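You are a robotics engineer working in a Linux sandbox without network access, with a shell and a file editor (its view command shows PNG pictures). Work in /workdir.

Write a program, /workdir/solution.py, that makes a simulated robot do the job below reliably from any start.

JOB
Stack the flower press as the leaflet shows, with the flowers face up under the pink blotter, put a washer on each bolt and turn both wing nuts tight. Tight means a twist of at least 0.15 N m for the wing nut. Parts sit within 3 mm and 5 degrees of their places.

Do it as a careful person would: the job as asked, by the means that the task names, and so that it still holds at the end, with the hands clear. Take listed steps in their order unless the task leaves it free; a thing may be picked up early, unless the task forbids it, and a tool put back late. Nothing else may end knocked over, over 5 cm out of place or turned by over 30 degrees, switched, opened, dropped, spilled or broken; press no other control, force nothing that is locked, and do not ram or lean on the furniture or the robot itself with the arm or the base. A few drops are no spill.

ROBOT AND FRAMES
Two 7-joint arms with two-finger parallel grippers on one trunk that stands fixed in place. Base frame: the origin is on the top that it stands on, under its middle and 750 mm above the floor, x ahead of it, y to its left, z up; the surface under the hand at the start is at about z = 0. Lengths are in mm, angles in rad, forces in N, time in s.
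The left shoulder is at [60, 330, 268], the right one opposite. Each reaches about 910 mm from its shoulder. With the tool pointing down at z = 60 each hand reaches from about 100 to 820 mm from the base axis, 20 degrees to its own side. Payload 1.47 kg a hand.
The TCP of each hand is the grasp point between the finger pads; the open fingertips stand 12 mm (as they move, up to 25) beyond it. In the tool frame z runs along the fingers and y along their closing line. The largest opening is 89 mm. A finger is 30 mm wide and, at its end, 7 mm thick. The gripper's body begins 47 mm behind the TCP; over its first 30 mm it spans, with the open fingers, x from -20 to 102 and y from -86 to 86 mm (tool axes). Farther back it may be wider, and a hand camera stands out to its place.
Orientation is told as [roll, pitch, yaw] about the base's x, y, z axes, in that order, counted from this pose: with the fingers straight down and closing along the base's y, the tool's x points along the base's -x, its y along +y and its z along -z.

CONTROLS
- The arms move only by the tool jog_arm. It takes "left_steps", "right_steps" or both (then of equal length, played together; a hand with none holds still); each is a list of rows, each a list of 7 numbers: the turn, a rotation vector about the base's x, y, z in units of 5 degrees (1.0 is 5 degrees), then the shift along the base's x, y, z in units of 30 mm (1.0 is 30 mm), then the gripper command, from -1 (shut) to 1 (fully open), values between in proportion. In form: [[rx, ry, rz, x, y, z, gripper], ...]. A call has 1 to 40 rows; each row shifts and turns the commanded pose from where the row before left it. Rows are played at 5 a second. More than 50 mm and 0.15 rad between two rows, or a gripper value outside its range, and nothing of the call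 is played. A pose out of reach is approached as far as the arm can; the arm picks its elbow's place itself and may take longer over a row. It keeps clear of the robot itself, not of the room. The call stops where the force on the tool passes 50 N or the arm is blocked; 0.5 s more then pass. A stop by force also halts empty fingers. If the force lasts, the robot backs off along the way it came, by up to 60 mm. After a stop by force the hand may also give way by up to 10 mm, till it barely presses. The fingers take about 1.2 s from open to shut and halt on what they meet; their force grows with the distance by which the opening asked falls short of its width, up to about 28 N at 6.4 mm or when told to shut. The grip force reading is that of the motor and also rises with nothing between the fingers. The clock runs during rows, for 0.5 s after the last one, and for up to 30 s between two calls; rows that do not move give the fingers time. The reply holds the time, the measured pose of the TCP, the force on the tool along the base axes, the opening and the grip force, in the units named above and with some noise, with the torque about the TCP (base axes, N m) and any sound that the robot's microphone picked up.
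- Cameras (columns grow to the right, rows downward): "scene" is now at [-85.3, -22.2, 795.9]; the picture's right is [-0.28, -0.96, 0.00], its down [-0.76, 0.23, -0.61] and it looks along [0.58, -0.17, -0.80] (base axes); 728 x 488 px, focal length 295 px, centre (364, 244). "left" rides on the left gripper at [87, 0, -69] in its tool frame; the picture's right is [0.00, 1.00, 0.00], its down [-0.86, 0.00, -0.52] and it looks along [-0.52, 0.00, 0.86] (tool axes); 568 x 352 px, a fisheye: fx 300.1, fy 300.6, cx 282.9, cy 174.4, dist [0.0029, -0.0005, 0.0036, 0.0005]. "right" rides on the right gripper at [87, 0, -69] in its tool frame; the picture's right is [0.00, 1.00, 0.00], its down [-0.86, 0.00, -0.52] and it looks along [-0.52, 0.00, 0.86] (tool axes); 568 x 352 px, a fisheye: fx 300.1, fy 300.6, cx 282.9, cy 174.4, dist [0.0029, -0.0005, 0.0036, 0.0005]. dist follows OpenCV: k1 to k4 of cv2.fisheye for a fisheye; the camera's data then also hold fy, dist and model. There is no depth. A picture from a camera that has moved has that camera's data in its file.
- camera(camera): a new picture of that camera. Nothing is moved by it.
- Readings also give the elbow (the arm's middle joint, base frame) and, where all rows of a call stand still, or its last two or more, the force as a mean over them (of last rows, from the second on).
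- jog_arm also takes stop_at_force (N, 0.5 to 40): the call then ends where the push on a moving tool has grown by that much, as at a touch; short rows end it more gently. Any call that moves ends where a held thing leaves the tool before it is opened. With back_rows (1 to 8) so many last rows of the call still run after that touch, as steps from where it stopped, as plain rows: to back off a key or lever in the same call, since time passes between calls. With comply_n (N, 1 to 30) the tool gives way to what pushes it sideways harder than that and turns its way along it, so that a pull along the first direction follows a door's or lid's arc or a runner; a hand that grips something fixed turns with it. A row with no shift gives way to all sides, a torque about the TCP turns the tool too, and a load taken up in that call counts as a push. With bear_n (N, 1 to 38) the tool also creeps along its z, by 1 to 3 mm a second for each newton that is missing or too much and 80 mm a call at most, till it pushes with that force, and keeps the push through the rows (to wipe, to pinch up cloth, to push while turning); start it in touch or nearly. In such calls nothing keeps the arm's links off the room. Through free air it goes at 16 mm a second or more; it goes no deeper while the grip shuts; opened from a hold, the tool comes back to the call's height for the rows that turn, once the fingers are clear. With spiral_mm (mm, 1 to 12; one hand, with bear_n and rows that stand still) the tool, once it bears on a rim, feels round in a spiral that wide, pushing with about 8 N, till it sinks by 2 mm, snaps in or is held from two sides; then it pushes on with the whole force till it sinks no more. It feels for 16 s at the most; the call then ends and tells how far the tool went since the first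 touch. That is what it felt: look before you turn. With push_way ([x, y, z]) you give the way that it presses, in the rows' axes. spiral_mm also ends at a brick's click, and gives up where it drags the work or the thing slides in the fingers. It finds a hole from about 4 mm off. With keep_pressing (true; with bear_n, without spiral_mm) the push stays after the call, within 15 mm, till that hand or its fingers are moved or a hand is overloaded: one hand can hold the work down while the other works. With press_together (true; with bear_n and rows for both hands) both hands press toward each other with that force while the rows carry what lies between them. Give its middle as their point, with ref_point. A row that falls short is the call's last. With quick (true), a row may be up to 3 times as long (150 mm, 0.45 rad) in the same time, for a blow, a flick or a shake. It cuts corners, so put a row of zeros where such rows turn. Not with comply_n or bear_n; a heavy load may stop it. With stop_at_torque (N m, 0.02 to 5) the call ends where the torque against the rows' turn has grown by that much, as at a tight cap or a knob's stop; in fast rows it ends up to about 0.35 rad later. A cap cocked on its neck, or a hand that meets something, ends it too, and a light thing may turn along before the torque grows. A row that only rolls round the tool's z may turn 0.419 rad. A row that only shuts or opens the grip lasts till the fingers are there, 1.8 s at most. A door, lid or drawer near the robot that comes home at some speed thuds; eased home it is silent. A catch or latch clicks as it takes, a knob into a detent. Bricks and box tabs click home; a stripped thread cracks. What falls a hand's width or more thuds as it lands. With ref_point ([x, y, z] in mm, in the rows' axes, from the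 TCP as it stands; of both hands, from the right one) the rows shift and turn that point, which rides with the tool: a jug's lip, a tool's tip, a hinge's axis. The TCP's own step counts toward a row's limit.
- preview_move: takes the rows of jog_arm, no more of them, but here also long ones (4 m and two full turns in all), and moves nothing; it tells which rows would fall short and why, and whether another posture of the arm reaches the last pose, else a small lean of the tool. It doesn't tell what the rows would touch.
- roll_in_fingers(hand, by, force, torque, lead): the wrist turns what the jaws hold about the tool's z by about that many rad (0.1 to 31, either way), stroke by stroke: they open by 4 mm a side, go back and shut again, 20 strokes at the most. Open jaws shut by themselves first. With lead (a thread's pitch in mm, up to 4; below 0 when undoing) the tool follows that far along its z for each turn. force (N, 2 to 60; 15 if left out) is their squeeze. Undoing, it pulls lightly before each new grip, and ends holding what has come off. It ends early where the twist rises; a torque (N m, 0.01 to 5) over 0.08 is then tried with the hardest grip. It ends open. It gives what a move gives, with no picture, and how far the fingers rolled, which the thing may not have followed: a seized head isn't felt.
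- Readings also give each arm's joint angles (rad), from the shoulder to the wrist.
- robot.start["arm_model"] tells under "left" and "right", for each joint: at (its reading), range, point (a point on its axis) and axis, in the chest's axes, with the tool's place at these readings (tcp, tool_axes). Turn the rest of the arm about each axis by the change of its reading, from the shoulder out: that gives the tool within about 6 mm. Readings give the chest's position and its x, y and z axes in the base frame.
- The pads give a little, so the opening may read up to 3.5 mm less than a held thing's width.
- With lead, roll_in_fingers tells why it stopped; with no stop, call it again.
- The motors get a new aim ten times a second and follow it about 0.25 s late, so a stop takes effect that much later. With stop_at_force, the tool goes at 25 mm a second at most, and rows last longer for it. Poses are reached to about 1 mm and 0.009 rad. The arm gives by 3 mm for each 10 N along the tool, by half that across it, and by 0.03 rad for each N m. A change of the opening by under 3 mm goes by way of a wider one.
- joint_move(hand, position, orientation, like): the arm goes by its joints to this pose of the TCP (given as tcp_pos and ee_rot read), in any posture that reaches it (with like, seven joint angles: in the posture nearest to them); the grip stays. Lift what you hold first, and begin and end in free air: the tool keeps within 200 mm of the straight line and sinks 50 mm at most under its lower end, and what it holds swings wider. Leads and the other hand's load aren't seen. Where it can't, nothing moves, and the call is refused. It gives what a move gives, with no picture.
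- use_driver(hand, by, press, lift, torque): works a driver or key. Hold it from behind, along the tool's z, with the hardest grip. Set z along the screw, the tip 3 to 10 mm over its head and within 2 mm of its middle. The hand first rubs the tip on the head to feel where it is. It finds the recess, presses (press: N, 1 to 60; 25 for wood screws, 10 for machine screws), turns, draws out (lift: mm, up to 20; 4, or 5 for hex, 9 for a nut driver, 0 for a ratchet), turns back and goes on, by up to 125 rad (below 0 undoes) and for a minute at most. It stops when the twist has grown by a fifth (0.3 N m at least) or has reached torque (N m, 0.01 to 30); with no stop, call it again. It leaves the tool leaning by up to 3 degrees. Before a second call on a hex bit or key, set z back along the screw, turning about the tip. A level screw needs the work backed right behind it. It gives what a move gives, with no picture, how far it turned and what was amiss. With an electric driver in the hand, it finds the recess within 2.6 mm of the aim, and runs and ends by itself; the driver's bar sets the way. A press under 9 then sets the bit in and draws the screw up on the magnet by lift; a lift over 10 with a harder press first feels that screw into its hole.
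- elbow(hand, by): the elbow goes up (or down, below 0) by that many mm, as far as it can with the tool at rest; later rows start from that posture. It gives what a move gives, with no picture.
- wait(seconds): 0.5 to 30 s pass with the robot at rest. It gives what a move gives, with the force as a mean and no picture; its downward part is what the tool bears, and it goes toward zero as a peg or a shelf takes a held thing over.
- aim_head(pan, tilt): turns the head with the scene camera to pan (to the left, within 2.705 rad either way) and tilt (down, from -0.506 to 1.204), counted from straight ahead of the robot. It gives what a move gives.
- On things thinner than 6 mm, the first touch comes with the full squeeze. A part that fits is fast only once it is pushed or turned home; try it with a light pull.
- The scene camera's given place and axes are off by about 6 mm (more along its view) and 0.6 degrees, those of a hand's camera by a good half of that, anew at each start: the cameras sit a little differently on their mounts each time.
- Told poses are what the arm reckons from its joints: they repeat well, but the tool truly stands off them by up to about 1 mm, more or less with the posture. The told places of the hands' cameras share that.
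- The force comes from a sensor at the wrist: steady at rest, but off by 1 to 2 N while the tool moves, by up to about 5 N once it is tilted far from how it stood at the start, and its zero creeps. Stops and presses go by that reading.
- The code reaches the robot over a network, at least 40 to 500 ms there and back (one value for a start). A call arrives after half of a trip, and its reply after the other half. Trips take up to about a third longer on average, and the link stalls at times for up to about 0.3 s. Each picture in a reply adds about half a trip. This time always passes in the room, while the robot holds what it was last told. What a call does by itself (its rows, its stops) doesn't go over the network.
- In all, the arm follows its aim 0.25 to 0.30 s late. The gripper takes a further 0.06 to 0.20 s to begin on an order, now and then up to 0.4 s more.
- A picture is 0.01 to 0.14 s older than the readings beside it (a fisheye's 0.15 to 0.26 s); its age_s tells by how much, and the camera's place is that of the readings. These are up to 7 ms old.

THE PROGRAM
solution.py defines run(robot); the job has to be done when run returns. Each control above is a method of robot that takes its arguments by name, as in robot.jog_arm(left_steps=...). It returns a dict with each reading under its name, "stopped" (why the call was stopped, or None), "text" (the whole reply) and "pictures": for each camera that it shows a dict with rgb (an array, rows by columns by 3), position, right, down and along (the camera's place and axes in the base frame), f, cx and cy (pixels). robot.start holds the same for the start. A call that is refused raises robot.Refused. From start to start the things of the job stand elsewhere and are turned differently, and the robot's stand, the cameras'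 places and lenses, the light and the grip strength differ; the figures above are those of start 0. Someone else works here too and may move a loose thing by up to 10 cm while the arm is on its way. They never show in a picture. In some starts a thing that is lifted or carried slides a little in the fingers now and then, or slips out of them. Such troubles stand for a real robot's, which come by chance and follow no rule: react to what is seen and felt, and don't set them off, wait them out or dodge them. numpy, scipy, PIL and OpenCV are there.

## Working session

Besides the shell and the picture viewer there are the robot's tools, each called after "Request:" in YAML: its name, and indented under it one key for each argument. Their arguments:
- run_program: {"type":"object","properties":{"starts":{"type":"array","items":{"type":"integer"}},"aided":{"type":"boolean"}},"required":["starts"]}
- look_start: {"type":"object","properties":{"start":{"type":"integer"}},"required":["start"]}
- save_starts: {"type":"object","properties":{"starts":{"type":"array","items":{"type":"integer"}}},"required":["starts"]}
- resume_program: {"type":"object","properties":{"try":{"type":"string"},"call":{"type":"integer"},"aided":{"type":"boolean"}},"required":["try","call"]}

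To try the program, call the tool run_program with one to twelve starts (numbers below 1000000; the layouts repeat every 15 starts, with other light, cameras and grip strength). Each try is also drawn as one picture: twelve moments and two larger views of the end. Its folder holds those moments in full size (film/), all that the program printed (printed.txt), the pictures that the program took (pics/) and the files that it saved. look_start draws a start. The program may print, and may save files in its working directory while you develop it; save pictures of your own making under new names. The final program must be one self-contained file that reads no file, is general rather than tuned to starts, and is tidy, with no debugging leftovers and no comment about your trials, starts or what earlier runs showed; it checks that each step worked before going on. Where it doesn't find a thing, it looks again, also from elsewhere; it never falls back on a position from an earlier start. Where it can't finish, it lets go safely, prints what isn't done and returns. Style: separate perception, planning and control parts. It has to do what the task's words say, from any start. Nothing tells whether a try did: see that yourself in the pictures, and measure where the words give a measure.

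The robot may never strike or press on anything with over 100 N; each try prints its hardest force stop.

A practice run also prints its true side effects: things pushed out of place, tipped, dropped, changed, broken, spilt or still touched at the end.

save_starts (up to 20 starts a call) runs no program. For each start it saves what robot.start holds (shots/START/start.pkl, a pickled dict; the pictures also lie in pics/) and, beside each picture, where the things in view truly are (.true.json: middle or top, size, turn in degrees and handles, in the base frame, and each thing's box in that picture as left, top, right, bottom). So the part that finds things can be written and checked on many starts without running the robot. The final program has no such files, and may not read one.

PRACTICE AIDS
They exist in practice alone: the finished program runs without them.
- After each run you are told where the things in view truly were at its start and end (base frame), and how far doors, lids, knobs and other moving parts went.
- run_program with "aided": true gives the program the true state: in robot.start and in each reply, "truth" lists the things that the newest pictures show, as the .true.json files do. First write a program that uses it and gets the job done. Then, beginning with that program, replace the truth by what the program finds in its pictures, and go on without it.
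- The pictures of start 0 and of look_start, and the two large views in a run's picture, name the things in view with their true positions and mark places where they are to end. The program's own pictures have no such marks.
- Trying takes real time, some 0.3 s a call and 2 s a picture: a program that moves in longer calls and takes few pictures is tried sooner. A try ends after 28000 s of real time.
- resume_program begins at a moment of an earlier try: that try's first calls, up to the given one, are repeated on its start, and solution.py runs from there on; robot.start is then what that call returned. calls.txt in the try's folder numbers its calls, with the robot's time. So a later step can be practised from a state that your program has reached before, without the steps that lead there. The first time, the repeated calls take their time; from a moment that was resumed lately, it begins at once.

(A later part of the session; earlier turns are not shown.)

```bash
cd /workdir && python dev/sum.py 021_ && sed -n '/===== tightening the right nut/,/===== trying/p' runs/021_start107/out.txt | grep -v "wind_up\|turn_tight'\]" | cut -c1-260 | head -90
```

```text
021_start105  |tightening left nut: [The left nut sits on its washer and bears 0.45 N m.] |tightening right nut: [The right nut sits on its washer and bears 0.39 N m.] |trying left nut again: [The left nut sits on its washer and bears 0.40 N m.] |last look: [The press is stacked and tight.]  ['real 3481']
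021_start106  |right nut: unseen unseen unseen unseen unseen unseen unseen unseen |tightening left nut: [The left nut sits on its washer and bears 0.34 N m.] |tightening right nut: [The right nut sits on its washer and bears 0.40 N m.] |trying left nut again: [The left nut sits on its washer and bears 0.35 N m.] |last look: [The press is stacked and tight.]  ['real 4248']
021_start107  |placing base: SLIP |right nut: p |tightening left nut: [The left nut sits on its washer and bears 0.38 N m.] |tightening right nut: p the left hand did not get to its place. the right hand did not get to its place. the right hand was stopped in row 1 (left hand): the force on the tool [The right nut sits on its washer and bears 0.37 N m.] |trying left nut again: [The left nut sits on its washer and bears 0.38 N m.] |last look: [The press is stacked and tight.]  ['real 3388']
021_start108  |tightening left nut: [The left nut sits on its washer and bears 0.38 N m.] |tightening right nut: [The right nut sits on its washer and bears 0.40 N m.] |trying left nut again: [The left nut sits on its washer and bears 0.35 N m.] |last look: [The press is stacked and tight.]  ['real 2895']
021_start109  |tightening left nut: [The left nut sits on its washer and bears 0.36 N m.] |tightening right nut: p the left hand did not get to its place. the right hand was stopped in row 3 (left hand): the force on the tool the left hand did not get to its place. [The right nut sits on its washer and bears 0.34 N m.] |trying left nut again: [The left nut sits on its washer and bears 0.36 N m.] |last look: [The press is stacked and tight.]  ['real 3083']
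021_start110  |tightening left nut: [The left nut sits on its washer and bears 0.43 N m.] |tightening right nut: [The right nut sits on its washer and bears 0.46 N m.] |trying left nut again: [The left nut sits on its washer and bears 0.39 N m.] |last look: [The press is stacked and tight.]  ['real 3790']
021_start111  |tightening left nut: [The left nut sits on its washer and bears 0.36 N m.] |tightening right nut: [The right nut sits on its washer and bears 0.33 N m.] |trying left nut again: [The left nut sits on its washer and bears 0.33 N m.] |last look: [The press is stacked and tight.]  ['real 3401']
021_start112  |left nut: moved SLIP [Letting go: the nut slipped out of the fingers.] |tightening left nut: [The left nut sits on its washer and bears 0.35 N m.] |tightening right nut: [The right nut sits on its washer and bears 0.37 N m.] |trying left nut again: [The left nut sits on its washer and bears 0.33 N m.] |last look: [The press is stacked and tight.]  ['real 3280']
021_start113  |tightening left nut: [The left nut sits on its washer and bears 0.34 N m.] |tightening right nut: [The right nut sits on its washer and bears 0.33 N m.] |trying left nut again: [The left nut sits on its washer and bears 0.35 N m.] |last look: [The press is stacked and tight.]  ['real 3612']
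021_start114  |tightening left nut: [The left nut sits on its washer and bears 0.38 N m.] |tightening right nut: [The right nut sits on its washer and bears 0.37 N m.] |trying left nut again: [The left nut sits on its washer and bears 0.39 N m.] |last look: [The press is stacked and tight.]  ['real 3492']
021_start115  |placing base: SLIP |tightening left nut: [The left nut sits on its washer and bears 0.33 N m.] |tightening right nut: [The right nut sits on its washer and bears 0.34 N m.] |trying left nut again: [The left nut sits on its washer and bears 0.35 N m.] |last look: [The press is stacked and tight.]  ['real 3340']
021_start116  |placing base: SLIP |layer 1, spacer: SLIP p SLIP p |layer 2, flower blotter: SLIP SLIP [Letting go: the right hand was stopped in row 1 (right ha] p |tightening left nut: [The left nut sits on its washer and bears 0.38 N m.] |tightening right nut: [The right nut sits on its washer and bears 0.36 N m.] |trying left nut again: [The left nut sits on its washer and bears 0.36 N m.] |last look: [The press is stacked and tight.]  ['real 3802']
===== tightening the right nut t 1010.9 real 1852
   . 1015 l n15 (428.5 -0.3 139.7 | 0.3 -0.1 179.8) w0.0/0.0 F[0.8, 0.5, 0.0] Tz0.01 J1 40 ey 261 ['travel', 'close_views']   
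   pic 133 left ['close_views', 'see_press']
   . 1017 l n7 (428.7 -99.9 139.6 | 0.3 -0.1 179.8) w0.0/0.0 F[0.9, 0.7, 0.1] Tz0.01 J1 48 ey 207 ['travel', 'close_views']   
   pic 134 left ['close_views', 'see_press']
 > fit_seated_nut #120 (446.4 13.3 49.8 | 0.0 0.0 14.1) cpu 0.4
 > fit_seated_nut #121 (428.8 -109.4 56.2 | -0.0 -0.0 -4.4) cpu 0.3
 > read_press #121 PRESS (437.4 -48.4 8.0 | 0.0 0.0 81.8) L5 w[-1, 1] n[-1, 1] s0.81 cpu 0.8
   . 1019 l n3 (428.5 -100.0 209.3 | 0.0 0.0 179.8) w0.0/0.0 F[0.8, 0.6, 0.0] Tz0.01 J1 48 ey 220 ['lift', 'park']   
   . 1026 r n13 (429.7 -98.2 140.3 | 0.0 -0.1 -179.9) w0.0/0.0 F[0.4, -0.4, -0.3] Tz0.00 J1 36 ey -301 ['travel', 'close_views']   
   pic 135 right ['close_views', 'pick_up']
   . 1028 r n7 (429.4 1.8 139.7 | 0.0 0.0 179.9) w0.0/0.0 F[0.6, -0.7, -0.3] Tz-0.01 J1 41 ey -259 ['travel', 'close_views']   
   pic 136 right ['close_views', 'pick_up']
 > fit_part #122 PRESS (437.2 -49.0 8.7 | -0.0 0.0 81.9) L5 w[-1, 1] n[-1, 1] s0.87 cpu 0.1
 > plan_grasps #123 [[0.43, grasp (-0.0 0.0 24.5 | -0.0 0.0 0.0) w52 o65 g0 sq1], [2.43, grasp (-0.0 0.0 24.5 | -0.0 0.0 0.0) w52 o61 g0 sq1], [2.46, grasp (-0.0 0.0 24.5 | 0.0 0.0 180.0) w52 o65 g0 sq1]] cpu 0.0
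 > plan_grasps #124 [[0.31, grasp (-0.0 0.0 24.5 | 0.0 0.0 180.0) w52 o65 g0 sq1], [2.31, grasp (-0.0 0.0 24.5 | 0.0 0.0 180.0) w52 o61 g0 sq1], [2.77, grasp (-0.0 0.0 24.5 | -0.0 0.0 0.0) w52 o65 g0 sq1]] cpu 0.0
   . 1034 r n16 (437.8 -48.8 57.4 | 0.1 -0.1 -98.4) w65.1/65.0 F[0.5, -0.2, -0.2] Tz-0.01 J1 34 ey -255 ['pick_up', 'ready_press']   
   pic 137 right ['last_look', 'close_on']
   . 1035 r n1 (436.7 -48.0 57.4 | 0.1 -0.1 -97.9) w65.1/65.0 F[0.4, -0.6, -0.2] Tz0.00 J1 34 ey -255 ['settle', 'close_on']   
   . 1037 r n8 (436.8 -48.3 33.2 | 0.1 -0.1 -97.9) w65.1/65.0 F[0.3, -0.4, -0.1] Tz0.00 J1 34 ey -247 ['advance', 'close_on'] {'stop_at_force': 4.0}  
   . 1039 r n2 (437.0 -47.8 33.3 | 0.3 -0.1 -98.0) w51.9/45.0 F[0.5, 0.3, 0.0] Tz-0.03 J1 34 ey -247 ['set_opening', 'close_on']   
   . 1040 r n4 (436.7 -48.1 43.4 | 0.2 -0.1 -97.9) w51.9/45.0 F[0.5, -0.7, -2.3] Tz-0.01 J1 34 ey -251 ['lift', 'close_on']   
 > plan_put_downs #125 [[0.50, (436.4 -44.8 32.6 | 0.3 -0.1 -86.5)], [0.69, (431.5 -45.1 32.6 | 0.3 -0.1 -86.5)], [0.71, (441.4 -44.5 32.6 | 0.3 -0.1 -86.5)]] cpu 0.2
   . 1043 r n6 (436.3 -44.4 42.8 | 0.3 -0.1 -86.7) w51.9/45.0 F[0.3, -0.5, -2.3] Tz-0.01 J1 32 ey -251 ['put_down', 'ready_press']   
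   . 1045 r n10 (436.4 -44.6 33.4 | 0.2 -0.1 -86.7) w51.9/45.0 F[0.3, -0.5, -2.4] Tz0.00 J1 32 ey -248 ['advance', 'put_down'] {'stop_at_force': 3.0} stopped in row 10 (right hand): the force on the tool changed by as much as was asked; the 
   . 1047 r n2 (436.4 -44.5 33.4 | 0.2 -0.1 -86.7) w61.5/61.9 F[0.6, -0.5, -0.1] Tz-0.01 J1 32 ey -248 ['set_opening', 'release']   
   . 1048 r n3 (436.6 -44.5 57.3 | 0.3 -0.1 -86.8) w61.5/61.9 F[0.4, -0.5, -0.3] Tz-0.01 J1 32 ey -257 ['put_down', 'ready_press']   
   . 1052 r n17 (428.5 5.3 139.9 | 0.1 0.1 179.9) w0.0/0.0 F[0.4, -0.6, 0.1] Tz-0.01 J1 41 ey -257 ['travel', 'close_views']   
   pic 138 right ['close_views', 'see_press']
   . 1054 r n7 (428.4 -94.0 139.7 | 0.1 0.1 179.9) w0.0/0.0 F[0.4, -0.4, -0.2] Tz-0.01 J1 35 ey -299 ['travel', 'close_views']   
   pic 139 right ['close_views', 'see_press']
 > fit_seated_nut #127 (432.6 17.9 49.4 | 0.0 0.0 26.4) cpu 0.3
 > fit_seated_nut #128 (440.3 -106.2 56.5 | -0.0 -0.0 7.1) cpu 0.2
 > read_press #128 PRESS (436.2 -44.8 8.0 | 0.0 0.0 93.4) L5 w[-1, 1] n[-1, 1] s0.83 cpu 0.7
   . 1060 l n15 (440.0 36.6 163.0 | 0.6 4.0 95.3) w69.3/70.0 F[5.9, 21.1, 5.4] Tz0.51 J1 47 ey 281 ['travel', 'hold_press']   
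## Trouble with tightening the right nut: the left hand did not get to its place.
   . 1061 r n3 (425.7 -109.8 194.1 | -1.0 -1.2 178.5) w0.0/0.0 F[-2.6, -25.7, -18.3] Tz-0.21 J1 34 ey -319 ['lift', 'park']   
## Trouble with tightening the right nut: the right hand did not get to its place.
   . 1062 r n1 (427.0 -101.1 216.0 | -1.3 -0.2 179.4) w0.0/0.0 F[-0.1, -0.5, -0.3] Tz0.01 J1 34 ey -322 ['lift', 'park']  stopped in row 1 (left hand): the force on the tool passed its limit at 50 N (the readings ['stops so far: 1, the hardest at 50 N']
## Trouble with tightening the right nut: the right hand was stopped in row 1 (left hand): the force on the tool passed its limit at 50 N (the readings are from after the stop) (hand on the other arm); the commanded pose is now the measured one.
   . 1065 l n2 (441.9 37.6 217.9 | -0.2 7.4 94.8) w69.3/70.0 F[0.9, 0.4, -0.4] Tz-0.01 J1 46 ey 302 ['lift', 'park']   ['stops so far: 1, the hardest at 50 N']
   . 1070 r n13 (427.8 -93.9 139.7 | 0.2 -0.2 -179.9) w0.0/0.0 F[0.5, -0.6, -0.2] Tz0.00 J1 37 ey -299 ['travel', 'close_views']   ['stops so far: 1, the hardest at 50 N']
   pic 140 right ['close_views', 'see_press']
   . 1072 r n7 (428.1 5.3 140.0 | 0.2 -0.2 -179.9) w0.0/0.0 F[0.7, -0.5, -0.5] Tz-0.01 J1 41 ey -257 ['travel', 'close_views']   ['stops so far: 1, the hardest at 50 N']
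   pic 141 right ['close_views', 'see_press']
 > fit_seated_nut #130 (432.7 17.6 49.6 | -0.0 0.0 26.3) cpu 0.3
 > fit_seated_nut #131 (440.3 -106.2 56.7 | -0.0 0.0 6.9) cpu 0.2
 > read_press #131 PRESS (436.2 -44.9 8.0 | 0.0 0.0 93.4) L5 w[-1, 1] n[-1, 1] s0.77 cpu 0.7
   . 1074 r n3 (427.6 5.1 209.5 | 0.2 -0.2 -179.9) w0.0/0.0 F[0.8, -0.6, -0.5] Tz-0.01 J1 41 ey -273 ['lift', 'park']   ['stops so far: 1, the hardest at 50 N']
   . 1079 r n5 (434.9 -270.6 233.0 | 0.1 22.3 -180.0) w0.0/0.0 F[0.4, -0.3, -0.1] Tz0.02 J1 23 ey -387 ['views_from_above', 'survey']   ['stops so far: 1, the hardest at 50 N']
   pic 142 right ['views_from_above', 'survey']
   . 1082 r n8 (434.5 -70.9 233.0 | 0.1 22.3 -179.9) w0.0/0.0 F[0.5, -0.3, -0.4] Tz0.01 J1 28 ey -331 ['views_from_above', 'survey']   ['stops so far: 1, the hardest at 50 N']
   pic 143 right ['views_from_above', 'survey']
   . 1085 l n5 (435.4 269.8 232.7 | 0.0 22.0 -180.0) w0.0/0.0 F[0.3, 1.2, -0.9] Tz-0.05 J1 23 ey 387 ['views_from_above', 'survey']   ['stops so far: 1, the hardest at 50 N']
   pic 144 left ['views_from_above', 'survey']
   . 1089 l n8 (435.4 71.2 232.4 | 0.0 21.9 180.0) w0.0/0.0 F[0.7, 1.1, -1.0] Tz-0.05 J1 29 ey 332 ['views_from_above', 'survey']   ['stops so far: 1, the hardest at 50 N']
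   pic 145 left ['views_from_above', 'survey']
 > read_scene #132 mat (466.7 -43.2 0.0 | -0.0 0.0 3.4) leaf (282.5 -34.0 0.0 | 0.0 -27.0 -2.0)
      PRESS (436.2 -44.9 8.0 | 0.0 0.0 93.4) L5 w[-1, 1] n[-1, 1] s0.77 cpu 6.4
   . 1100 l n15 (428.2 4.7 139.2 | -0.3 -0.4 -179.9) w0.0/0.0 F[0.9, 0.8, -0.1] Tz0.01 J1 40 ey 262 ['travel', 'close_views']   ['stops so far: 1, the hardest at 50 N']
   pic 146 left ['close_views', 'see_press']
   . 1102 l n7 (428.6 -95.7 139.5 | -0.3 -0.4 -179.9) w0.0/0.0 F[0.8, 0.7, 0.0] Tz0.01 J1 48 ey 209 ['travel', 'close_views']   ['stops so far: 1, the hardest at 50 N']
   pic 147 left ['close_views', 'see_press']
 > fit_seated_nut #134 (433.4 17.7 50.0 | 0.0 0.0 26.3) cpu 0.3
 > fit_seated_nut #135 (440.7 -106.0 56.4 | 0.0 0.0 6.8) cpu 0.2
 > read_press #135 PRESS (436.7 -44.5 8.0 | 0.0 0.0 93.4) L5 w[-1, 1] n[-1, 1] s0.84 cpu 0.7
   . 1108 l n15 (433.2 27.0 159.9 | -0.3 -0.3 93.3) w69.6/70.0 F[0.7, 0.5, -0.2] Tz0.01 J1 31 ey 280 ['travel', 'hold_press']   ['stops so far: 1, the hardest at 50 N']
   . 1111 l n13 (433.1 26.6 64.8 | -0.2 59.6 93.5) w69.6/70.0 F[-1.2, -2.8, -0.5] Tz0.18 J1 19 ey 281 ['hold_press', 'tighten']   ['stops so far: 1, the hardest at 50 N']
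   . 1114 l n8 (433.3 26.5 35.5 | -0.2 59.6 93.5) w69.6/70.0 F[-0.9, -2.6, -0.5] Tz0.16 J1 19 ey 274 ['advance', 'hold_press'] {'stop_at_force': 6.0}  ['stops so far: 1, the hardest at 50 N']
   . 1114 l n1 (433.0 27.5 35.5 | -0.2 59.6 93.5) w69.6/70.0 F[-1.0, -2.7, -0.5] Tz0.17 J1 19 ey 274 ['settle', 'hold_press']   ['stops so far: 1, the hardest at 50 N']
   . 1116 l n2 (433.0 27.6 35.4 | -0.5 59.6 93.2) w52.5/49.0 F[-1.2, -2.7, -0.3] Tz0.14 J1 19 ey 274 ['set_opening', 'hold_press']   ['stops so far: 1, the hardest at 50 N']
   . 1120 r n12 (419.8 -146.1 112.0 | 0.0 -0.1 -179.9) w0.0/0.0 F[0.4, -0.6, -0.6] Tz0.00 J1 35 ey -312 ['travel', 'close_views']   ['stops so far: 1, the hardest at 50 N']
   pic 148 right ['close_views', 'see_nut']
   . 1122 r n7 (419.8 -66.3 112.1 | -0.1 -0.1 -179.9) w0.0/0.0 F[0.4, -0.5, -0.3] Tz-0.01 J1 39 ey -282 ['travel', 'close_views']   ['stops so far: 1, the hardest at 50 N']
   pic 149 right ['close_views', 'see_nut']
 > fit_seated_nut #136 (440.4 -106.2 56.2 | -0.0 0.0 6.7) cpu 0.3
   . 1144 r n24 (439.6 -106.4 78.4 | 0.0 0.0 -49.4) w42.0/42.0 F[0.5, -0.5, -0.3] Tz-0.01 J1 27 ey -284 ['turn_tight', 'tighten']   ['stops so far: 1, the hardest at 50 N']
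   . 1162 r n24 (439.4 -106.4 78.3 | 0.3 -0.1 -49.5) w42.3/42.0 F[0.2, -0.8, -0.4] Tz0.00 J1 22 ey -287 ['turn_tight', 'tighten']   ['stops so far: 1, the hardest at 50 N']
   . 1180 r n24 (439.8 -106.5 78.5 | 0.2 0.2 -49.5) w41.7/42.0 F[0.3, -0.7, 0.0] Tz0.00 J1 23 ey -287 ['turn_tight', 'tighten']   ['stops so far: 1, the hardest at 50 N']
   . 1199 r n24 (440.1 -106.2 78.1 | 0.3 0.1 -49.4) w41.7/42.0 F[0.5, -0.9, -0.4] Tz-0.01 J1 24 ey -286 ['turn_tight', 'tighten']   ['stops so far: 1, the hardest at 50 N']
   . 1217 r n24 (439.3 -105.5 78.3 | 0.2 -0.1 -49.2) w42.0/42.0 F[0.4, -0.7, -0.1] Tz-0.01 J1 24 ey -286 ['turn_tight', 'tighten']   ['stops so far: 1, the hardest at 50 N']
   . 1235 r n24 (439.7 -106.2 78.3 | 0.3 -0.2 -49.3) w42.3/42.0 F[0.4, -0.6, -0.2] Tz-0.01 J1 25 ey -286 ['turn_tight', 'tighten']   ['stops so far: 1, the hardest at 50 N']
   . 1253 r n24 (439.4 -106.5 78.3 | 0.2 -0.1 -49.3) w41.7/42.0 F[0.2, -0.6, 0.0] Tz-0.02 J1 25 ey -286 ['turn_tight', 'tighten']   ['stops so far: 1, the hardest at 50 N']
   . 1272 r n24 (439.4 -106.5 78.5 | -0.1 0.1 -49.3) w42.0/42.0 F[0.5, -0.7, 0.0] Tz-0.02 J1 25 ey -285 ['turn_tight', 'tighten']   ['stops so far: 1, the hardest at 50 N']
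   . 1290 r n24 (439.4 -106.1 78.2 | 0.1 0.1 -49.3) w42.0/42.0 F[-0.2, -0.7, -0.1] Tz-0.01 J1 25 ey -285 ['turn_tight', 'tighten']   ['stops so far: 1, the hardest at 50 N']
   . 1308 r n24 (439.4 -105.7 78.2 | 0.2 0.1 -49.1) w42.3/42.0 F[0.5, -0.6, -0.1] Tz-0.01 J1 26 ey -285 ['turn_tight', 'tighten']   ['stops so far: 1, the hardest at 50 N']
   . 1326 r n24 (439.4 -106.4 78.0 | 0.2 0.1 -49.1) w41.7/42.0 F[0.2, -0.6, -0.1] Tz-0.02 J1 26 ey -285 ['turn_tight', 'tighten']   ['stops so far: 1, the hardest at 50 N']
   . 1346 r n24 (440.2 -106.1 78.1 | 0.0 -0.1 -49.4) w41.7/42.0 F[0.2, -0.5, -0.2] Tz-0.01 J1 27 ey -284 ['turn_tight', 'tighten']   ['stops so far: 1, the hardest at 50 N']
   . 1370 r n2 (440.0 -106.7 78.0 | 0.3 0.0 144.3) w41.7/42.0 F[0.4, -0.5, -0.2] Tz-0.02 J1 38 ey -276 ['set_opening', 'tighten']   ['stops so far: 1, the hardest at 50 N']
   . 1371 r n2 (440.1 -106.9 108.1 | 0.2 0.0 144.3) w41.7/42.0 F[0.6, -0.5, -0.3] Tz-0.01 J1 38 ey -288 ['lift', 'tighten']   ['stops so far: 1, the hardest at 50 N']
```

```bash
cd /workdir && sed -n '/===== tightening the right nut/,/===== trying/p' runs/021_start109/out.txt | grep -v "wind_up\|turn_tight'\]\|pic \|^      " | cut -c1-260 | head -90
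```

```text
===== tightening the right nut t 882.4 real 1644
   . 886 l n16 (366.3 -34.1 139.5 | 0.1 0.1 -179.9) w0.0/0.0 F[0.4, -0.5, -0.7] Tz-0.01 J1 41 ey 265 ['travel', 'close_views']   
   . 888 l n7 (366.7 -134.1 139.7 | 0.0 -0.1 180.0) w0.0/0.0 F[0.4, -0.4, -0.8] Tz0.00 J1 50 ey 206 ['travel', 'close_views']   
 > fit_seated_nut #114 (385.8 -25.2 50.8 | 0.0 -0.0 155.9) cpu 0.3
 > fit_seated_nut #115 (360.3 -146.4 56.4 | -0.0 -0.0 -4.2) cpu 0.3
 > read_press #115 PRESS (372.8 -85.2 8.0 | 0.0 -0.0 78.4) L5 w[-1, 1] n[-1, 1] s0.79 cpu 0.8
   . 890 l n3 (366.0 -134.0 209.5 | 0.0 -0.1 180.0) w0.0/0.0 F[0.5, -0.4, -1.0] Tz0.01 J1 50 ey 221 ['lift', 'park']   
   . 896 r n12 (364.4 -135.4 139.3 | -0.3 0.0 180.0) w0.0/0.0 F[-0.1, 0.6, -0.2] Tz0.01 J1 35 ey -342 ['travel', 'close_views']   
   . 898 r n7 (364.5 -35.5 139.6 | -0.3 0.0 180.0) w0.0/0.0 F[-0.3, 0.4, -0.5] Tz0.01 J1 40 ey -299 ['travel', 'close_views']   
 > fit_part #116 PRESS (374.5 -84.3 8.8 | -0.0 -0.0 78.5) L5 w[-1, 1] n[-1, 1] s0.88 cpu 0.0
 > plan_grasps #117 [[0.36, grasp (0.0 0.0 24.5 | -0.0 0.0 0.0) w52 o65 g0 sq1], [2.36, grasp (0.0 0.0 24.5 | -0.0 0.0 0.0) w52 o61 g0 sq1], [2.63, grasp (0.0 0.0 24.5 | 0.0 0.0 180.0) w52 o65 g0 sq1]] cpu 0.0
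 > plan_grasps #118 [[0.25, grasp (0.0 0.0 24.5 | 0.0 0.0 180.0) w52 o65 g0 sq1], [2.25, grasp (0.0 0.0 24.5 | 0.0 0.0 180.0) w52 o61 g0 sq1], [2.96, grasp (0.0 0.0 24.5 | -0.0 0.0 0.0) w52 o65 g0 sq1]] cpu 0.0
   . 903 r n15 (374.1 -84.3 57.0 | -0.1 -0.1 -101.3) w65.2/65.0 F[0.0, 0.3, -0.4] Tz0.02 J1 37 ey -282 ['pick_up', 'ready_press']   
   . 904 r n1 (375.6 -83.3 57.2 | -0.1 -0.1 -101.9) w65.2/65.0 F[0.0, 0.4, -0.5] Tz0.02 J1 37 ey -282 ['settle', 'close_on']   
   . 905 r n1 (375.5 -83.4 57.2 | -0.1 -0.1 -101.9) w65.2/65.0 F[-0.1, 0.3, -0.4] Tz0.02 J1 37 ey -282 ['settle', 'close_on']   
   . 905 r n1 (375.5 -83.4 57.2 | -0.1 -0.1 -101.4) w65.2/65.0 F[-0.2, 0.3, -0.5] Tz0.02 J1 37 ey -282 ['settle', 'close_on']   
   . 908 r n8 (375.0 -83.0 33.2 | -0.1 -0.1 -101.4) w65.2/65.0 F[-0.2, 0.7, -0.4] Tz0.02 J1 37 ey -270 ['advance', 'close_on'] {'stop_at_force': 4.0}  
   . 910 r n2 (374.9 -82.9 33.3 | 0.0 -0.1 -101.4) w52.1/45.0 F[-0.3, 0.5, 0.0] Tz0.00 J1 37 ey -270 ['set_opening', 'close_on']   
   . 911 r n4 (374.7 -83.1 43.2 | -0.1 -0.2 -101.4) w52.1/45.0 F[-0.4, 0.5, -2.7] Tz0.00 J1 37 ey -275 ['lift', 'close_on']   
 > plan_put_downs #119 [[0.49, (420.5 -87.6 32.5 | -0.0 -0.1 -89.8)], [0.68, (415.5 -87.6 32.5 | -0.0 -0.1 -89.8)], [0.69, (425.5 -87.6 32.5 | -0.0 -0.1 -89.8)]] cpu 0.2
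   . 913 r n6 (420.6 -87.7 42.2 | -0.2 -0.3 -90.0) w52.1/45.0 F[0.0, 0.5, -2.3] Tz0.01 J1 37 ey -262 ['put_down', 'ready_press']   
   . 915 r n10 (420.9 -87.8 33.9 | -0.2 -0.3 -90.0) w52.1/45.0 F[0.0, 0.5, -2.3] Tz0.02 J1 37 ey -259 ['advance', 'put_down'] {'stop_at_force': 3.0} stopped in row 9 (right hand): the force on the tool changed by as much as was asked; the  
   . 917 r n2 (421.1 -87.8 33.9 | -0.2 -0.3 -90.0) w62.4/62.1 F[-0.1, 0.4, -0.3] Tz0.01 J1 37 ey -259 ['set_opening', 'release']   
   . 918 r n3 (420.5 -87.6 57.9 | -0.2 -0.3 -90.0) w62.4/62.1 F[-0.2, 0.3, -0.4] Tz0.01 J1 37 ey -269 ['put_down', 'ready_press']   
   . 922 r n17 (412.5 -38.3 139.1 | -0.2 -0.1 -179.6) w0.0/0.0 F[-0.2, 0.5, -0.2] Tz0.01 J1 41 ey -282 ['travel', 'close_views']   
   . 924 r n7 (412.3 -138.0 140.2 | -0.1 -0.1 -179.7) w0.0/0.0 F[-0.1, 0.3, -0.7] Tz0.01 J1 35 ey -322 ['travel', 'close_views']   
 > fit_seated_nut #121 (421.2 -27.8 51.5 | -0.0 -0.0 167.7) cpu 0.3
 > fit_seated_nut #122 (420.4 -151.9 56.3 | -0.0 -0.0 6.8) cpu 0.2
 > read_press #122 PRESS (420.3 -89.1 8.0 | 0.0 -0.0 90.0) L5 w[-1, 1] n[-1, 1] s0.82 cpu 0.7
   . 929 l n16 (430.6 -7.2 161.9 | 0.1 3.8 91.8) w70.3/70.0 F[5.5, 20.9, 3.9] Tz0.36 J1 48 ey 264 ['travel', 'hold_press']   
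## Trouble with tightening the right nut: the left hand did not get to its place.
   . 930 r n3 (409.2 -150.3 162.2 | -3.6 -0.4 178.9) w0.0/0.0 F[0.3, 1.2, 2.0] Tz0.01 J1 34 ey -338 ['lift', 'park']  stopped in row 3 (left hand): the force on the tool passed its limit at 50 N (the readings ['stops so far: 1, the hardest at 50 N']
## Trouble with tightening the right nut: the right hand was stopped in row 3 (left hand): the force on the tool passed its limit at 50 N (the readings are from after the stop); the commanded pose is now the measured one.
   . 932 r n2 (406.6 -152.3 206.7 | -2.8 -0.9 178.9) w0.0/0.0 F[0.1, -2.2, -1.7] Tz-0.05 J1 33 ey -348 ['lift', 'park']   ['stops so far: 1, the hardest at 50 N']
   . 934 l n2 (433.4 -9.8 222.1 | -0.7 6.7 91.3) w70.3/70.0 F[0.2, -0.4, -1.1] Tz0.00 J1 46 ey 283 ['lift', 'park']   ['stops so far: 1, the hardest at 50 N']
## Trouble with tightening the right nut: the left hand did not get to its place.
   . 940 r n12 (411.9 -140.2 141.3 | -0.1 0.1 179.9) w0.0/0.0 F[-0.4, 0.4, -0.3] Tz0.02 J1 35 ey -324 ['travel', 'close_views']   ['stops so far: 1, the hardest at 50 N']
   . 942 r n7 (411.7 -39.9 140.8 | -0.1 0.1 179.9) w0.0/0.0 F[-0.2, 0.4, -0.5] Tz0.02 J1 39 ey -284 ['travel', 'close_views']   ['stops so far: 1, the hardest at 50 N']
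 > fit_seated_nut #124 (421.0 -27.7 50.9 | 0.0 -0.0 167.8) cpu 0.4
 > fit_seated_nut #125 (420.0 -152.2 55.4 | -0.0 0.0 6.6) cpu 0.3
 > read_press #125 PRESS (420.3 -89.1 8.0 | 0.0 -0.0 90.0) L5 w[-1, 1] n[-1, 1] s0.82 cpu 0.9
   . 944 r n3 (411.7 -40.6 210.3 | -0.1 0.1 179.9) w0.0/0.0 F[-0.5, 0.2, -0.4] Tz0.01 J1 39 ey -302 ['lift', 'park']   ['stops so far: 1, the hardest at 50 N']
   . 949 r n5 (434.9 -271.0 232.9 | -0.1 21.8 179.8) w0.0/0.0 F[-0.5, 0.5, -1.7] Tz-0.01 J1 23 ey -388 ['views_from_above', 'survey']   ['stops so far: 1, the hardest at 50 N']
   . 951 r n8 (433.9 -70.7 232.4 | -0.2 21.8 179.8) w0.0/0.0 F[-0.7, 0.6, -1.5] Tz-0.02 J1 29 ey -332 ['views_from_above', 'survey']   ['stops so far: 1, the hardest at 50 N']
   . 955 l n5 (436.0 269.3 233.4 | 0.1 22.0 -179.9) w0.0/0.0 F[0.1, -0.6, -0.6] Tz0.04 J1 23 ey 387 ['views_from_above', 'survey']   ['stops so far: 1, the hardest at 50 N']
   . 957 l n8 (435.5 68.8 233.8 | -0.1 22.0 -180.0) w0.0/0.0 F[0.1, -0.6, -0.7] Tz0.04 J1 28 ey 330 ['views_from_above', 'survey']   ['stops so far: 1, the hardest at 50 N']
 > read_scene #126 mat (450.4 -88.4 0.0 | 0.0 0.0 -0.0) leaf (297.9 14.0 0.0 | 0.0 -27.0 -2.0)
   . 971 l n16 (412.4 -37.9 141.1 | 0.0 0.1 -180.0) w0.0/0.0 F[0.2, -0.2, -1.0] Tz0.00 J1 41 ey 249 ['travel', 'close_views']   ['stops so far: 1, the hardest at 50 N']
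   . 973 l n7 (412.1 -137.7 140.4 | 0.0 0.1 -180.0) w0.0/0.0 F[0.3, -0.4, -1.0] Tz0.01 J1 49 ey 192 ['travel', 'close_views']   ['stops so far: 1, the hardest at 50 N']
 > fit_seated_nut #128 (419.5 -28.2 49.9 | 0.0 -0.0 167.4) cpu 0.4
 > fit_seated_nut #129 (418.7 -152.7 55.2 | -0.0 -0.0 7.0) cpu 0.3
 > read_press #129 PRESS (419.2 -89.8 8.0 | 0.0 0.0 89.9) L5 w[-1, 1] n[-1, 1] s0.85 cpu 0.9
   . 979 l n16 (419.0 -16.9 160.9 | 0.0 0.0 89.7) w70.3/70.0 F[0.0, -0.4, -0.8] Tz0.01 J1 30 ey 268 ['travel', 'hold_press']   ['stops so far: 1, the hardest at 50 N']
   . 982 l n13 (418.6 -17.1 66.8 | -0.4 59.8 89.4) w70.3/70.0 F[0.3, 0.1, -0.5] Tz-0.03 J1 15 ey 280 ['hold_press', 'tighten']   ['stops so far: 1, the hardest at 50 N']
   . 984 l n8 (419.7 -16.8 36.7 | -0.4 59.8 89.4) w70.3/70.0 F[0.1, -0.1, -0.4] Tz-0.01 J1 15 ey 274 ['advance', 'hold_press'] {'stop_at_force': 6.0}  ['stops so far: 1, the hardest at 50 N']
   . 985 l n1 (419.2 -17.9 35.7 | -0.4 59.8 89.9) w70.3/70.0 F[0.4, 0.0, -0.4] Tz-0.06 J1 15 ey 273 ['settle', 'hold_press']   ['stops so far: 1, the hardest at 50 N']
   . 987 l n2 (419.4 -17.7 35.6 | -0.6 59.8 89.7) w52.1/49.0 F[0.3, 0.2, -0.4] Tz-0.03 J1 15 ey 273 ['set_opening', 'hold_press']   ['stops so far: 1, the hardest at 50 N']
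   . 990 r n11 (398.7 -191.3 111.6 | 0.0 -0.2 -180.0) w0.0/0.0 F[0.0, 0.4, -0.2] Tz0.01 J1 32 ey -335 ['travel', 'close_views']   ['stops so far: 1, the hardest at 50 N']
   . 993 r n7 (398.9 -112.3 111.8 | 0.0 -0.2 179.9) w0.0/0.0 F[-0.1, 0.3, -0.4] Tz0.02 J1 37 ey -308 ['travel', 'close_views']   ['stops so far: 1, the hardest at 50 N']
 > fit_seated_nut #130 (421.0 -152.3 56.7 | -0.0 0.0 6.9) cpu 0.3
   . 1012 r n24 (420.6 -152.7 77.7 | 0.3 -0.1 -53.4) w42.0/42.0 F[-0.1, 0.4, -0.3] Tz0.02 J1 27 ey -302 ['turn_tight', 'tighten']   ['stops so far: 1, the hardest at 50 N']
   . 1030 r n24 (420.8 -152.8 77.3 | 0.3 -0.1 -53.4) w42.3/42.0 F[-0.4, 0.4, -0.2] Tz0.02 J1 23 ey -303 ['turn_tight', 'tighten']   ['stops so far: 1, the hardest at 50 N']
   . 1048 r n24 (420.3 -152.8 77.5 | 0.3 -0.2 -53.5) w41.7/42.0 F[-0.2, 0.6, -0.5] Tz0.01 J1 20 ey -303 ['turn_tight', 'tighten']   ['stops so far: 1, the hardest at 50 N']
   . 1065 r n24 (420.7 -152.9 77.4 | 0.2 -0.1 -53.4) w41.7/42.0 F[-0.2, 0.3, -0.6] Tz0.01 J1 17 ey -303 ['turn_tight', 'tighten']   ['stops so far: 1, the hardest at 50 N']
   . 1083 r n24 (420.3 -152.7 78.0 | 0.3 -0.1 -53.2) w42.0/42.0 F[-0.2, 0.3, -0.3] Tz0.01 J1 16 ey -304 ['turn_tight', 'tighten']   ['stops so far: 1, the hardest at 50 N']
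   . 1101 r n24 (420.3 -152.7 77.5 | 0.0 -0.1 -53.3) w42.3/42.0 F[-0.1, 0.3, -0.3] Tz0.00 J1 14 ey -304 ['turn_tight', 'tighten']   ['stops so far: 1, the hardest at 50 N']
   . 1119 r n24 (420.8 -152.9 77.4 | 0.3 -0.1 -53.4) w41.7/42.0 F[-0.2, 0.4, 0.0] Tz0.02 J1 13 ey -304 ['turn_tight', 'tighten']   ['stops so far: 1, the hardest at 50 N']
   . 1137 r n24 (420.8 -152.7 77.6 | 0.3 -0.2 -53.4) w42.0/42.0 F[0.0, 0.6, -0.2] Tz0.01 J1 12 ey -304 ['turn_tight', 'tighten']   ['stops so far: 1, the hardest at 50 N']
   . 1155 r n24 (420.5 -152.7 78.1 | 0.2 -0.2 -53.3) w42.0/42.0 F[-0.1, 0.6, -0.3] Tz0.01 J1 12 ey -305 ['turn_tight', 'tighten']   ['stops so far: 1, the hardest at 50 N']
   . 1173 r n24 (420.7 -152.9 77.5 | 0.2 -0.1 -53.2) w42.3/42.0 F[-0.1, 0.6, -0.3] Tz0.01 J1 12 ey -305 ['turn_tight', 'tighten']   ['stops so far: 1, the hardest at 50 N']
   . 1191 r n24 (420.7 -153.2 77.7 | 0.2 -0.2 -53.3) w41.7/42.0 F[-0.2, 0.4, -0.3] Tz0.01 J1 11 ey -305 ['turn_tight', 'tighten']   ['stops so far: 1, the hardest at 50 N']
   . 1214 r n24 (420.6 -152.6 77.7 | 0.1 -0.2 -57.8) w42.3/42.0 F[-0.3, 0.5, -0.4] Tz0.01 J1 11 ey -305 ['turn_tight', 'tighten']   ['stops so far: 1, the hardest at 50 N']
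   . 1240 r n2 (420.4 -152.7 77.5 | -0.2 -0.2 105.4) w41.7/42.0 F[0.2, 0.6, -0.3] Tz0.00 J1 16 ey -304 ['set_opening', 'tighten']   ['stops so far: 1, the hardest at 50 N']
   . 1241 r n2 (420.5 -152.9 107.8 | -0.2 -0.2 105.4) w41.7/42.0 F[0.2, 0.4, -0.4] Tz0.01 J1 16 ey -310 ['lift', 'tighten']   ['stops so far: 1, the hardest at 50 N']
   . 1245 r n14 (399.1 -192.9 111.6 | 0.0 0.2 -179.5) w0.0/0.0 F[0.3, 0.6, -0.4] Tz0.01 J1 25 ey -330 ['travel', 'close_views']   ['stops so far: 1, the hardest at 50 N']
   . 1247 r n7 (398.2 -112.9 111.3 | 0.0 0.1 -179.5) w0.0/0.0 F[-0.1, 0.6, -0.4] Tz0.01 J1 30 ey -308 ['travel', 'close_views']   ['stops so far: 1, the hardest at 50 N']
 > fit_seated_nut #131 (420.5 -152.1 50.9 | 0.0 0.0 136.2) cpu 0.4
   . 1249 r n4 (398.4 -112.9 208.7 | 0.0 0.1 -179.5) w0.0/0.0 F[0.1, 0.5, -0.3] Tz0.00 J1 29 ey -331 ['lift', 'park']   ['stops so far: 1, the hardest at 50 N']
   . 1252 l n2 (419.4 -17.7 35.6 | -0.6 59.9 89.7) w69.7/70.1 F[0.0, -0.4, -0.2] Tz0.00 J1 15 ey 273 ['set_opening', 'release']   ['stops so far: 1, the hardest at 50 N']
   . 1254 l n7 (418.7 -16.5 210.5 | -0.6 59.8 89.8) w69.7/70.1 F[0.0, -0.1, -0.3] Tz0.00 J1 14 ey 309 ['lift', 'park']   ['stops so far: 1, the hardest at 50 N']
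## The right nut sits on its washer and bears 0.34 N m.
===== trying the left nut again t 1257.4 real 2905
```

```bash
cd /workdir && for s in 109 107; do sed -n '/===== tightening the left nut/,/===== tightening the right/p' runs/021_start$s/out.txt | grep -v "pic " | cut -c1-190 > /tmp/a.txt; head -14 /tmp/a.txt; echo ...; tail -26 /tmp/a.txt; done
```

```text
===== tightening the left nut t 565.2 real 656
   . 567 r n3 (365.4 -33.3 210.2 | -0.2 -0.1 179.7) w0.0/0.0 F[-0.2, 0.0, -0.2] Tz0.01 J1 16 ey -306 ['lift', 'park']   
   . 572 r n12 (365.8 -132.9 140.0 | -0.1 -0.1 -180.0) w0.0/0.0 F[-0.2, 0.1, -0.1] Tz0.01 J1 35 ey -340 ['travel', 'close_views']   
   . 574 r n7 (365.6 -32.8 140.0 | -0.1 -0.1 -180.0) w0.0/0.0 F[0.0, 0.1, -0.2] Tz0.01 J1 40 ey -298 ['travel', 'close_views']   
 > fit_seated_nut #109 (384.4 -21.7 56.3 | 0.0 0.0 6.6) cpu 0.3
 > fit_seated_nut #110 (360.9 -143.9 55.6 | 0.0 -0.0 176.2) cpu 0.3
 > read_press #110 PRESS (373.7 -83.0 8.0 | -0.0 0.0 79.3) L5 w[-1, 1] n[-1, 1] s0.85 cpu 0.8
   . 580 r n14 (359.7 -154.1 159.5 | -0.1 -0.2 -100.7) w69.2/70.0 F[-0.1, 0.2, -0.1] Tz0.01 J1 42 ey -368 ['travel', 'hold_press']   
   . 583 r n13 (359.9 -153.4 66.4 | 0.0 59.7 -100.3) w69.2/70.0 F[-2.5, -0.8, 1.8] Tz-0.28 J1 89 ey -582 ['hold_press', 'tighten']   
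   . 585 r n8 (359.6 -153.9 35.9 | 0.0 59.7 -100.4) w69.2/70.0 F[-2.5, -0.9, 1.8] Tz-0.27 J1 95 ey -591 ['advance', 'hold_press'] {'stop_at_force': 6.0}  
   . 586 r n1 (360.1 -154.1 35.7 | 0.0 59.6 -100.9) w69.2/70.0 F[-2.6, -0.8, 1.7] Tz-0.30 J1 95 ey -592 ['settle', 'hold_press']   
   . 588 r n2 (359.9 -154.1 35.8 | 0.0 59.7 -100.8) w52.1/49.0 F[-2.2, -0.8, 1.7] Tz-0.23 J1 95 ey -592 ['set_opening', 'hold_press']   
   . 591 l n15 (365.7 16.4 111.5 | -0.1 -0.1 180.0) w0.0/0.0 F[0.4, -0.1, -0.6] Tz0.00 J1 40 ey 279 ['travel', 'close_views']   
   . 593 l n7 (365.4 -64.1 111.9 | -0.1 -0.1 179.9) w0.0/0.0 F[0.5, -0.3, -0.7] Tz0.00 J1 44 ey 239 ['travel', 'close_views']   
...
   . 828 l n1 (383.3 -25.3 78.1 | -0.1 -0.2 22.2) w14.3/13.5 F[0.0, -0.3, -0.5] Tz0.07 J1 23 ey 260 ['turn_about', 'wind_up']   
   . 830 l n1 (383.2 -25.2 78.0 | -0.1 -0.2 19.8) w14.3/13.5 F[0.4, -0.7, -0.9] Tz0.08 J1 22 ey 261 ['turn_about', 'wind_up']   
   . 832 l n1 (383.2 -25.2 78.0 | -0.1 -0.2 17.7) w14.8/13.5 F[0.7, -0.6, -1.2] Tz0.08 J1 22 ey 261 ['turn_about', 'wind_up']   
   . 834 l n1 (383.3 -25.2 78.0 | 0.0 -0.1 15.4) w14.3/13.5 F[0.4, -0.7, -0.8] Tz0.06 J1 21 ey 261 ['turn_about', 'wind_up']   
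   . 836 l n1 (383.6 -25.0 77.9 | -0.3 0.1 13.1) w14.8/13.5 F[-1.2, 0.1, -0.4] Tz0.07 J1 21 ey 262 ['turn_about', 'wind_up']   
   . 838 l n1 (383.5 -24.9 77.9 | -0.5 -0.3 10.7) w14.8/13.5 F[-0.4, 0.1, -1.0] Tz0.07 J1 21 ey 263 ['turn_about', 'wind_up']   
   . 839 l n1 (383.2 -24.7 78.1 | -0.4 -0.2 8.3) w14.8/13.5 F[-0.6, -0.6, -2.3] Tz0.06 J1 20 ey 263 ['turn_about', 'wind_up']   
   . 841 l n1 (383.3 -24.8 78.0 | -0.3 -0.1 6.2) w14.8/13.5 F[-0.8, 0.9, -0.7] Tz0.08 J1 20 ey 263 ['turn_about', 'wind_up']   
   . 843 l n2 (383.4 -25.0 78.3 | -0.3 -0.1 6.1) w42.3/42.0 F[0.4, -0.7, -0.6] Tz0.00 J1 20 ey 263 ['set_opening', 'turn_tight']   
   . 848 l n24 (383.8 -25.6 78.5 | -0.2 -0.1 -163.6) w42.3/42.0 F[0.5, -0.5, -0.8] Tz0.00 J1 44 ey 240 ['turn_tight', 'tighten']   
   . 851 l n2 (383.5 -25.5 78.3 | -0.2 -0.1 -163.8) w13.2/13.5 F[0.4, -0.3, -1.0] Tz0.00 J1 44 ey 240 ['set_opening', 'turn_tight']   
   . 853 l n27 (383.6 -24.5 78.1 | -0.5 -0.4 162.9) w14.0/13.5 F[0.4, 0.4, -0.9] Tz0.04 J1 40 ey 243 ['turn_about', 'turn_tight'] {'stop_at_torque': 0.12} stopped in row 7 (left hand): the t
   . 858 l n22 (383.0 -22.5 77.8 | -0.6 -0.5 128.8) w15.7/13.5 F[1.5, 0.2, -0.6] Tz0.15 J1 35 ey 248 ['turn_about', 'turn_tight'] {'stop_at_torque': 0.12} stopped in row 7 (left hand): the t
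   . 860 l n1 (383.4 -22.3 77.8 | -0.7 -0.5 126.7) w16.5/13.5 F[1.0, -0.2, -0.6] Tz0.22 J1 35 ey 249 ['turn_about', 'wind_up']   
   . 862 l n1 (383.6 -22.4 77.9 | -0.7 -0.5 124.6) w16.8/13.5 F[0.8, 0.0, -0.5] Tz0.27 J1 35 ey 249 ['turn_about', 'wind_up']   
   . 864 l n1 (383.6 -22.3 77.9 | -0.6 -0.3 122.4) w17.6/13.5 F[1.9, 1.6, -0.4] Tz0.37 J1 34 ey 250 ['turn_about', 'wind_up']   
   . 867 l n2 (383.3 -22.7 77.8 | -0.2 -0.6 121.9) w41.7/42.0 F[0.5, -0.8, -1.0] Tz0.00 J1 34 ey 249 ['set_opening', 'tighten']   
   . 868 l n2 (382.9 -22.8 108.3 | -0.3 -0.5 121.8) w41.7/42.0 F[0.5, -0.9, -0.9] Tz0.00 J1 34 ey 259 ['lift', 'tighten']   
   . 870 l n12 (365.3 -62.7 112.8 | 0.3 0.0 179.7) w0.0/0.0 F[0.4, -0.7, -0.6] Tz0.00 J1 42 ey 242 ['travel', 'close_views']   
   . 873 l n7 (365.5 17.2 112.3 | 0.3 0.0 179.7) w0.0/0.0 F[0.5, -0.6, -0.9] Tz0.00 J1 37 ey 281 ['travel', 'close_views']   
 > fit_seated_nut #112 (386.2 -24.9 50.0 | 0.0 -0.0 155.2) cpu 0.4
   . 874 l n4 (365.3 17.4 210.3 | 0.4 0.1 179.7) w0.0/0.0 F[0.3, -0.6, -0.7] Tz0.00 J1 37 ey 309 ['lift', 'park']   
   . 878 r n2 (359.8 -155.5 35.7 | 0.1 59.7 -101.2) w69.7/70.1 F[-2.6, -0.6, 1.4] Tz-0.30 J1 94 ey -593 ['set_opening', 'release']   
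   . 880 r n7 (359.5 -155.2 209.5 | 0.2 59.6 -101.1) w69.7/70.1 F[-2.6, -0.3, 1.5] Tz-0.30 J1 57 ey -539 ['lift', 'park']   
## The left nut sits on its washer and bears 0.36 N m.
===== tightening the right nut t 882.4 real 1644
===== tightening the left nut t 691.7 real 787
   . 694 r n3 (426.7 4.8 210.8 | -0.2 -0.1 -179.9) w0.0/0.0 F[0.0, -0.4, 0.2] Tz-0.01 J1 31 ey -279 ['lift', 'park']   
   . 699 r n13 (428.7 -98.2 140.4 | 0.2 -0.1 180.0) w0.0/0.0 F[0.1, -0.4, 0.1] Tz0.00 J1 36 ey -301 ['travel', 'close_views']   
   . 701 r n7 (428.3 2.0 140.1 | 0.2 -0.1 180.0) w0.0/0.0 F[0.1, -0.2, 0.2] Tz0.00 J1 41 ey -259 ['travel', 'close_views']   
 > fit_seated_nut #115 (443.6 13.7 54.7 | 0.0 -0.0 3.9) cpu 0.3
 > fit_seated_nut #116 (429.5 -109.7 56.7 | -0.0 -0.0 -3.0) cpu 0.3
 > read_press #116 PRESS (436.3 -48.6 8.0 | 0.0 0.0 82.6) L5 w[-1, 1] n[-1, 1] s0.75 cpu 0.7
   . 707 r n15 (427.5 -119.2 159.3 | 0.3 0.0 -97.5) w69.6/70.0 F[0.2, -0.3, 0.0] Tz0.00 J1 31 ey -314 ['travel', 'hold_press']   
   . 710 r n13 (427.9 -119.3 66.2 | 0.1 59.8 -97.2) w69.6/70.0 F[-0.3, -1.6, -0.5] Tz-0.01 J1 36 ey -280 ['hold_press', 'tighten']   
   . 712 r n8 (428.0 -119.3 35.3 | 0.0 59.8 -97.2) w69.6/70.0 F[-0.4, -1.6, -0.2] Tz-0.02 J1 34 ey -264 ['advance', 'hold_press'] {'stop_at_force': 6.0}  
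   . 713 r n1 (427.0 -119.6 36.2 | 0.1 59.8 -97.2) w69.6/70.0 F[-0.5, -1.5, -0.4] Tz-0.05 J1 34 ey -265 ['settle', 'hold_press']   
   . 714 r n2 (427.5 -119.6 36.6 | 0.2 59.9 -97.4) w51.9/49.0 F[0.1, -0.5, 1.0] Tz-0.06 J1 34 ey -265 ['set_opening', 'hold_press']   
   . 719 l n14 (423.9 53.1 111.6 | 0.1 -0.1 179.9) w0.0/0.0 F[0.6, 0.6, 0.1] Tz0.00 J1 39 ey 276 ['travel', 'close_views']   
   . 721 l n7 (424.1 -26.8 111.8 | 0.1 -0.1 179.9) w0.0/0.0 F[0.7, 0.8, 0.2] Tz0.00 J1 43 ey 240 ['travel', 'close_views']   
...
   . 957 l n1 (444.9 13.5 77.9 | -0.2 -0.4 30.5) w14.7/13.5 F[0.8, 0.6, 0.3] Tz0.07 J1 20 ey 266 ['turn_about', 'wind_up']   
   . 959 l n1 (445.0 13.5 77.9 | -0.2 -0.4 28.2) w14.7/13.5 F[1.2, 0.5, -0.2] Tz0.07 J1 19 ey 266 ['turn_about', 'wind_up']   
   . 961 l n1 (444.9 13.3 77.8 | 0.0 -0.6 25.8) w14.7/13.5 F[1.2, 0.6, -0.1] Tz0.07 J1 19 ey 266 ['turn_about', 'wind_up']   
   . 963 l n1 (444.9 13.4 77.8 | -0.1 -0.6 23.7) w14.7/13.5 F[0.9, 0.9, 0.3] Tz0.07 J1 19 ey 267 ['turn_about', 'wind_up']   
   . 965 l n1 (444.7 13.4 77.8 | -0.1 -0.6 21.4) w14.7/13.5 F[0.8, 0.9, 0.4] Tz0.08 J1 18 ey 267 ['turn_about', 'wind_up']   
   . 967 l n1 (445.0 13.4 77.8 | -0.1 -0.6 19.1) w14.7/13.5 F[0.6, 0.7, 0.1] Tz0.08 J1 18 ey 268 ['turn_about', 'wind_up']   
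   . 969 l n1 (445.0 13.4 77.8 | -0.1 -0.6 16.7) w14.7/13.5 F[0.8, 0.7, -0.1] Tz0.07 J1 18 ey 268 ['turn_about', 'wind_up']   
   . 971 l n1 (444.5 13.5 77.8 | -0.0 -0.2 14.4) w15.3/13.5 F[1.9, 1.1, -0.2] Tz0.10 J1 17 ey 269 ['turn_about', 'wind_up']   
   . 973 l n2 (444.6 13.5 77.8 | -0.0 -0.2 14.4) w41.7/42.0 F[1.0, 0.6, 0.1] Tz0.01 J1 17 ey 269 ['set_opening', 'turn_tight']   
   . 978 l n24 (445.0 14.2 78.6 | 0.2 -0.5 -155.5) w41.7/42.0 F[1.0, 0.6, 0.1] Tz0.01 J1 45 ey 236 ['turn_tight', 'tighten']   
   . 981 l n2 (445.0 13.8 78.8 | 0.2 -0.5 -155.6) w13.5/13.5 F[1.0, 0.8, -0.1] Tz0.01 J1 45 ey 236 ['set_opening', 'turn_tight']   
   . 984 l n27 (444.8 13.9 78.7 | -0.1 -0.4 169.5) w15.6/13.5 F[0.6, 0.5, 0.1] Tz0.12 J1 40 ey 241 ['turn_about', 'turn_tight'] {'stop_at_torque': 0.12} stopped in row 8 (left hand): the tor
   . 986 l n1 (444.8 14.0 78.7 | -0.1 -0.4 167.3) w16.8/13.5 F[0.3, 0.8, 0.0] Tz0.20 J1 40 ey 242 ['turn_about', 'wind_up']   
   . 988 l n1 (444.8 14.1 78.8 | -0.1 -0.4 165.1) w17.7/13.5 F[0.8, 0.7, 0.1] Tz0.28 J1 39 ey 242 ['turn_about', 'wind_up']   
   . 990 l n1 (444.9 14.1 78.8 | -0.1 -0.4 163.1) w18.3/13.5 F[1.0, 0.6, 0.1] Tz0.32 J1 39 ey 242 ['turn_about', 'wind_up']   
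   . 992 l n1 (445.0 14.3 78.8 | -0.1 -0.4 160.8) w19.5/13.5 F[1.0, 1.0, 0.0] Tz0.40 J1 39 ey 243 ['turn_about', 'wind_up']   
   . 994 l n2 (445.0 14.2 78.7 | -0.1 -0.4 160.3) w42.3/42.0 F[0.9, 0.7, 0.0] Tz0.01 J1 39 ey 243 ['set_opening', 'tighten']   
   . 995 l n2 (445.0 13.7 108.3 | -0.1 -0.4 160.3) w42.3/42.0 F[1.0, 0.4, 0.0] Tz0.01 J1 39 ey 252 ['lift', 'tighten']   
   . 998 l n7 (423.9 52.9 112.2 | -0.1 0.1 179.6) w0.0/0.0 F[0.9, 0.2, -0.1] Tz0.02 J1 39 ey 276 ['travel', 'close_views']   
   . 1000 l n7 (423.6 -27.8 112.1 | -0.1 0.1 179.6) w0.0/0.0 F[0.8, 0.6, 0.0] Tz0.01 J1 43 ey 240 ['travel', 'close_views']   
 > fit_seated_nut #118 (446.9 13.2 49.8 | 0.0 0.0 14.1) cpu 0.4
   . 1002 l n4 (423.5 -27.0 209.9 | -0.1 0.1 179.6) w0.0/0.0 F[0.8, 0.7, -0.1] Tz0.01 J1 43 ey 264 ['lift', 'park']   
   . 1005 r n2 (427.3 -119.9 36.4 | 0.0 59.9 -97.7) w69.6/69.9 F[-0.3, -1.7, -0.8] Tz-0.01 J1 34 ey -265 ['set_opening', 'release']   
   . 1008 r n7 (426.8 -120.3 210.6 | 0.0 59.8 -97.7) w69.6/69.9 F[-0.3, -1.4, -0.5] Tz-0.01 J1 34 ey -364 ['lift', 'park']   
## The left nut sits on its washer and bears 0.38 N m.
===== tightening the right nut t 1010.9 real 1852
```

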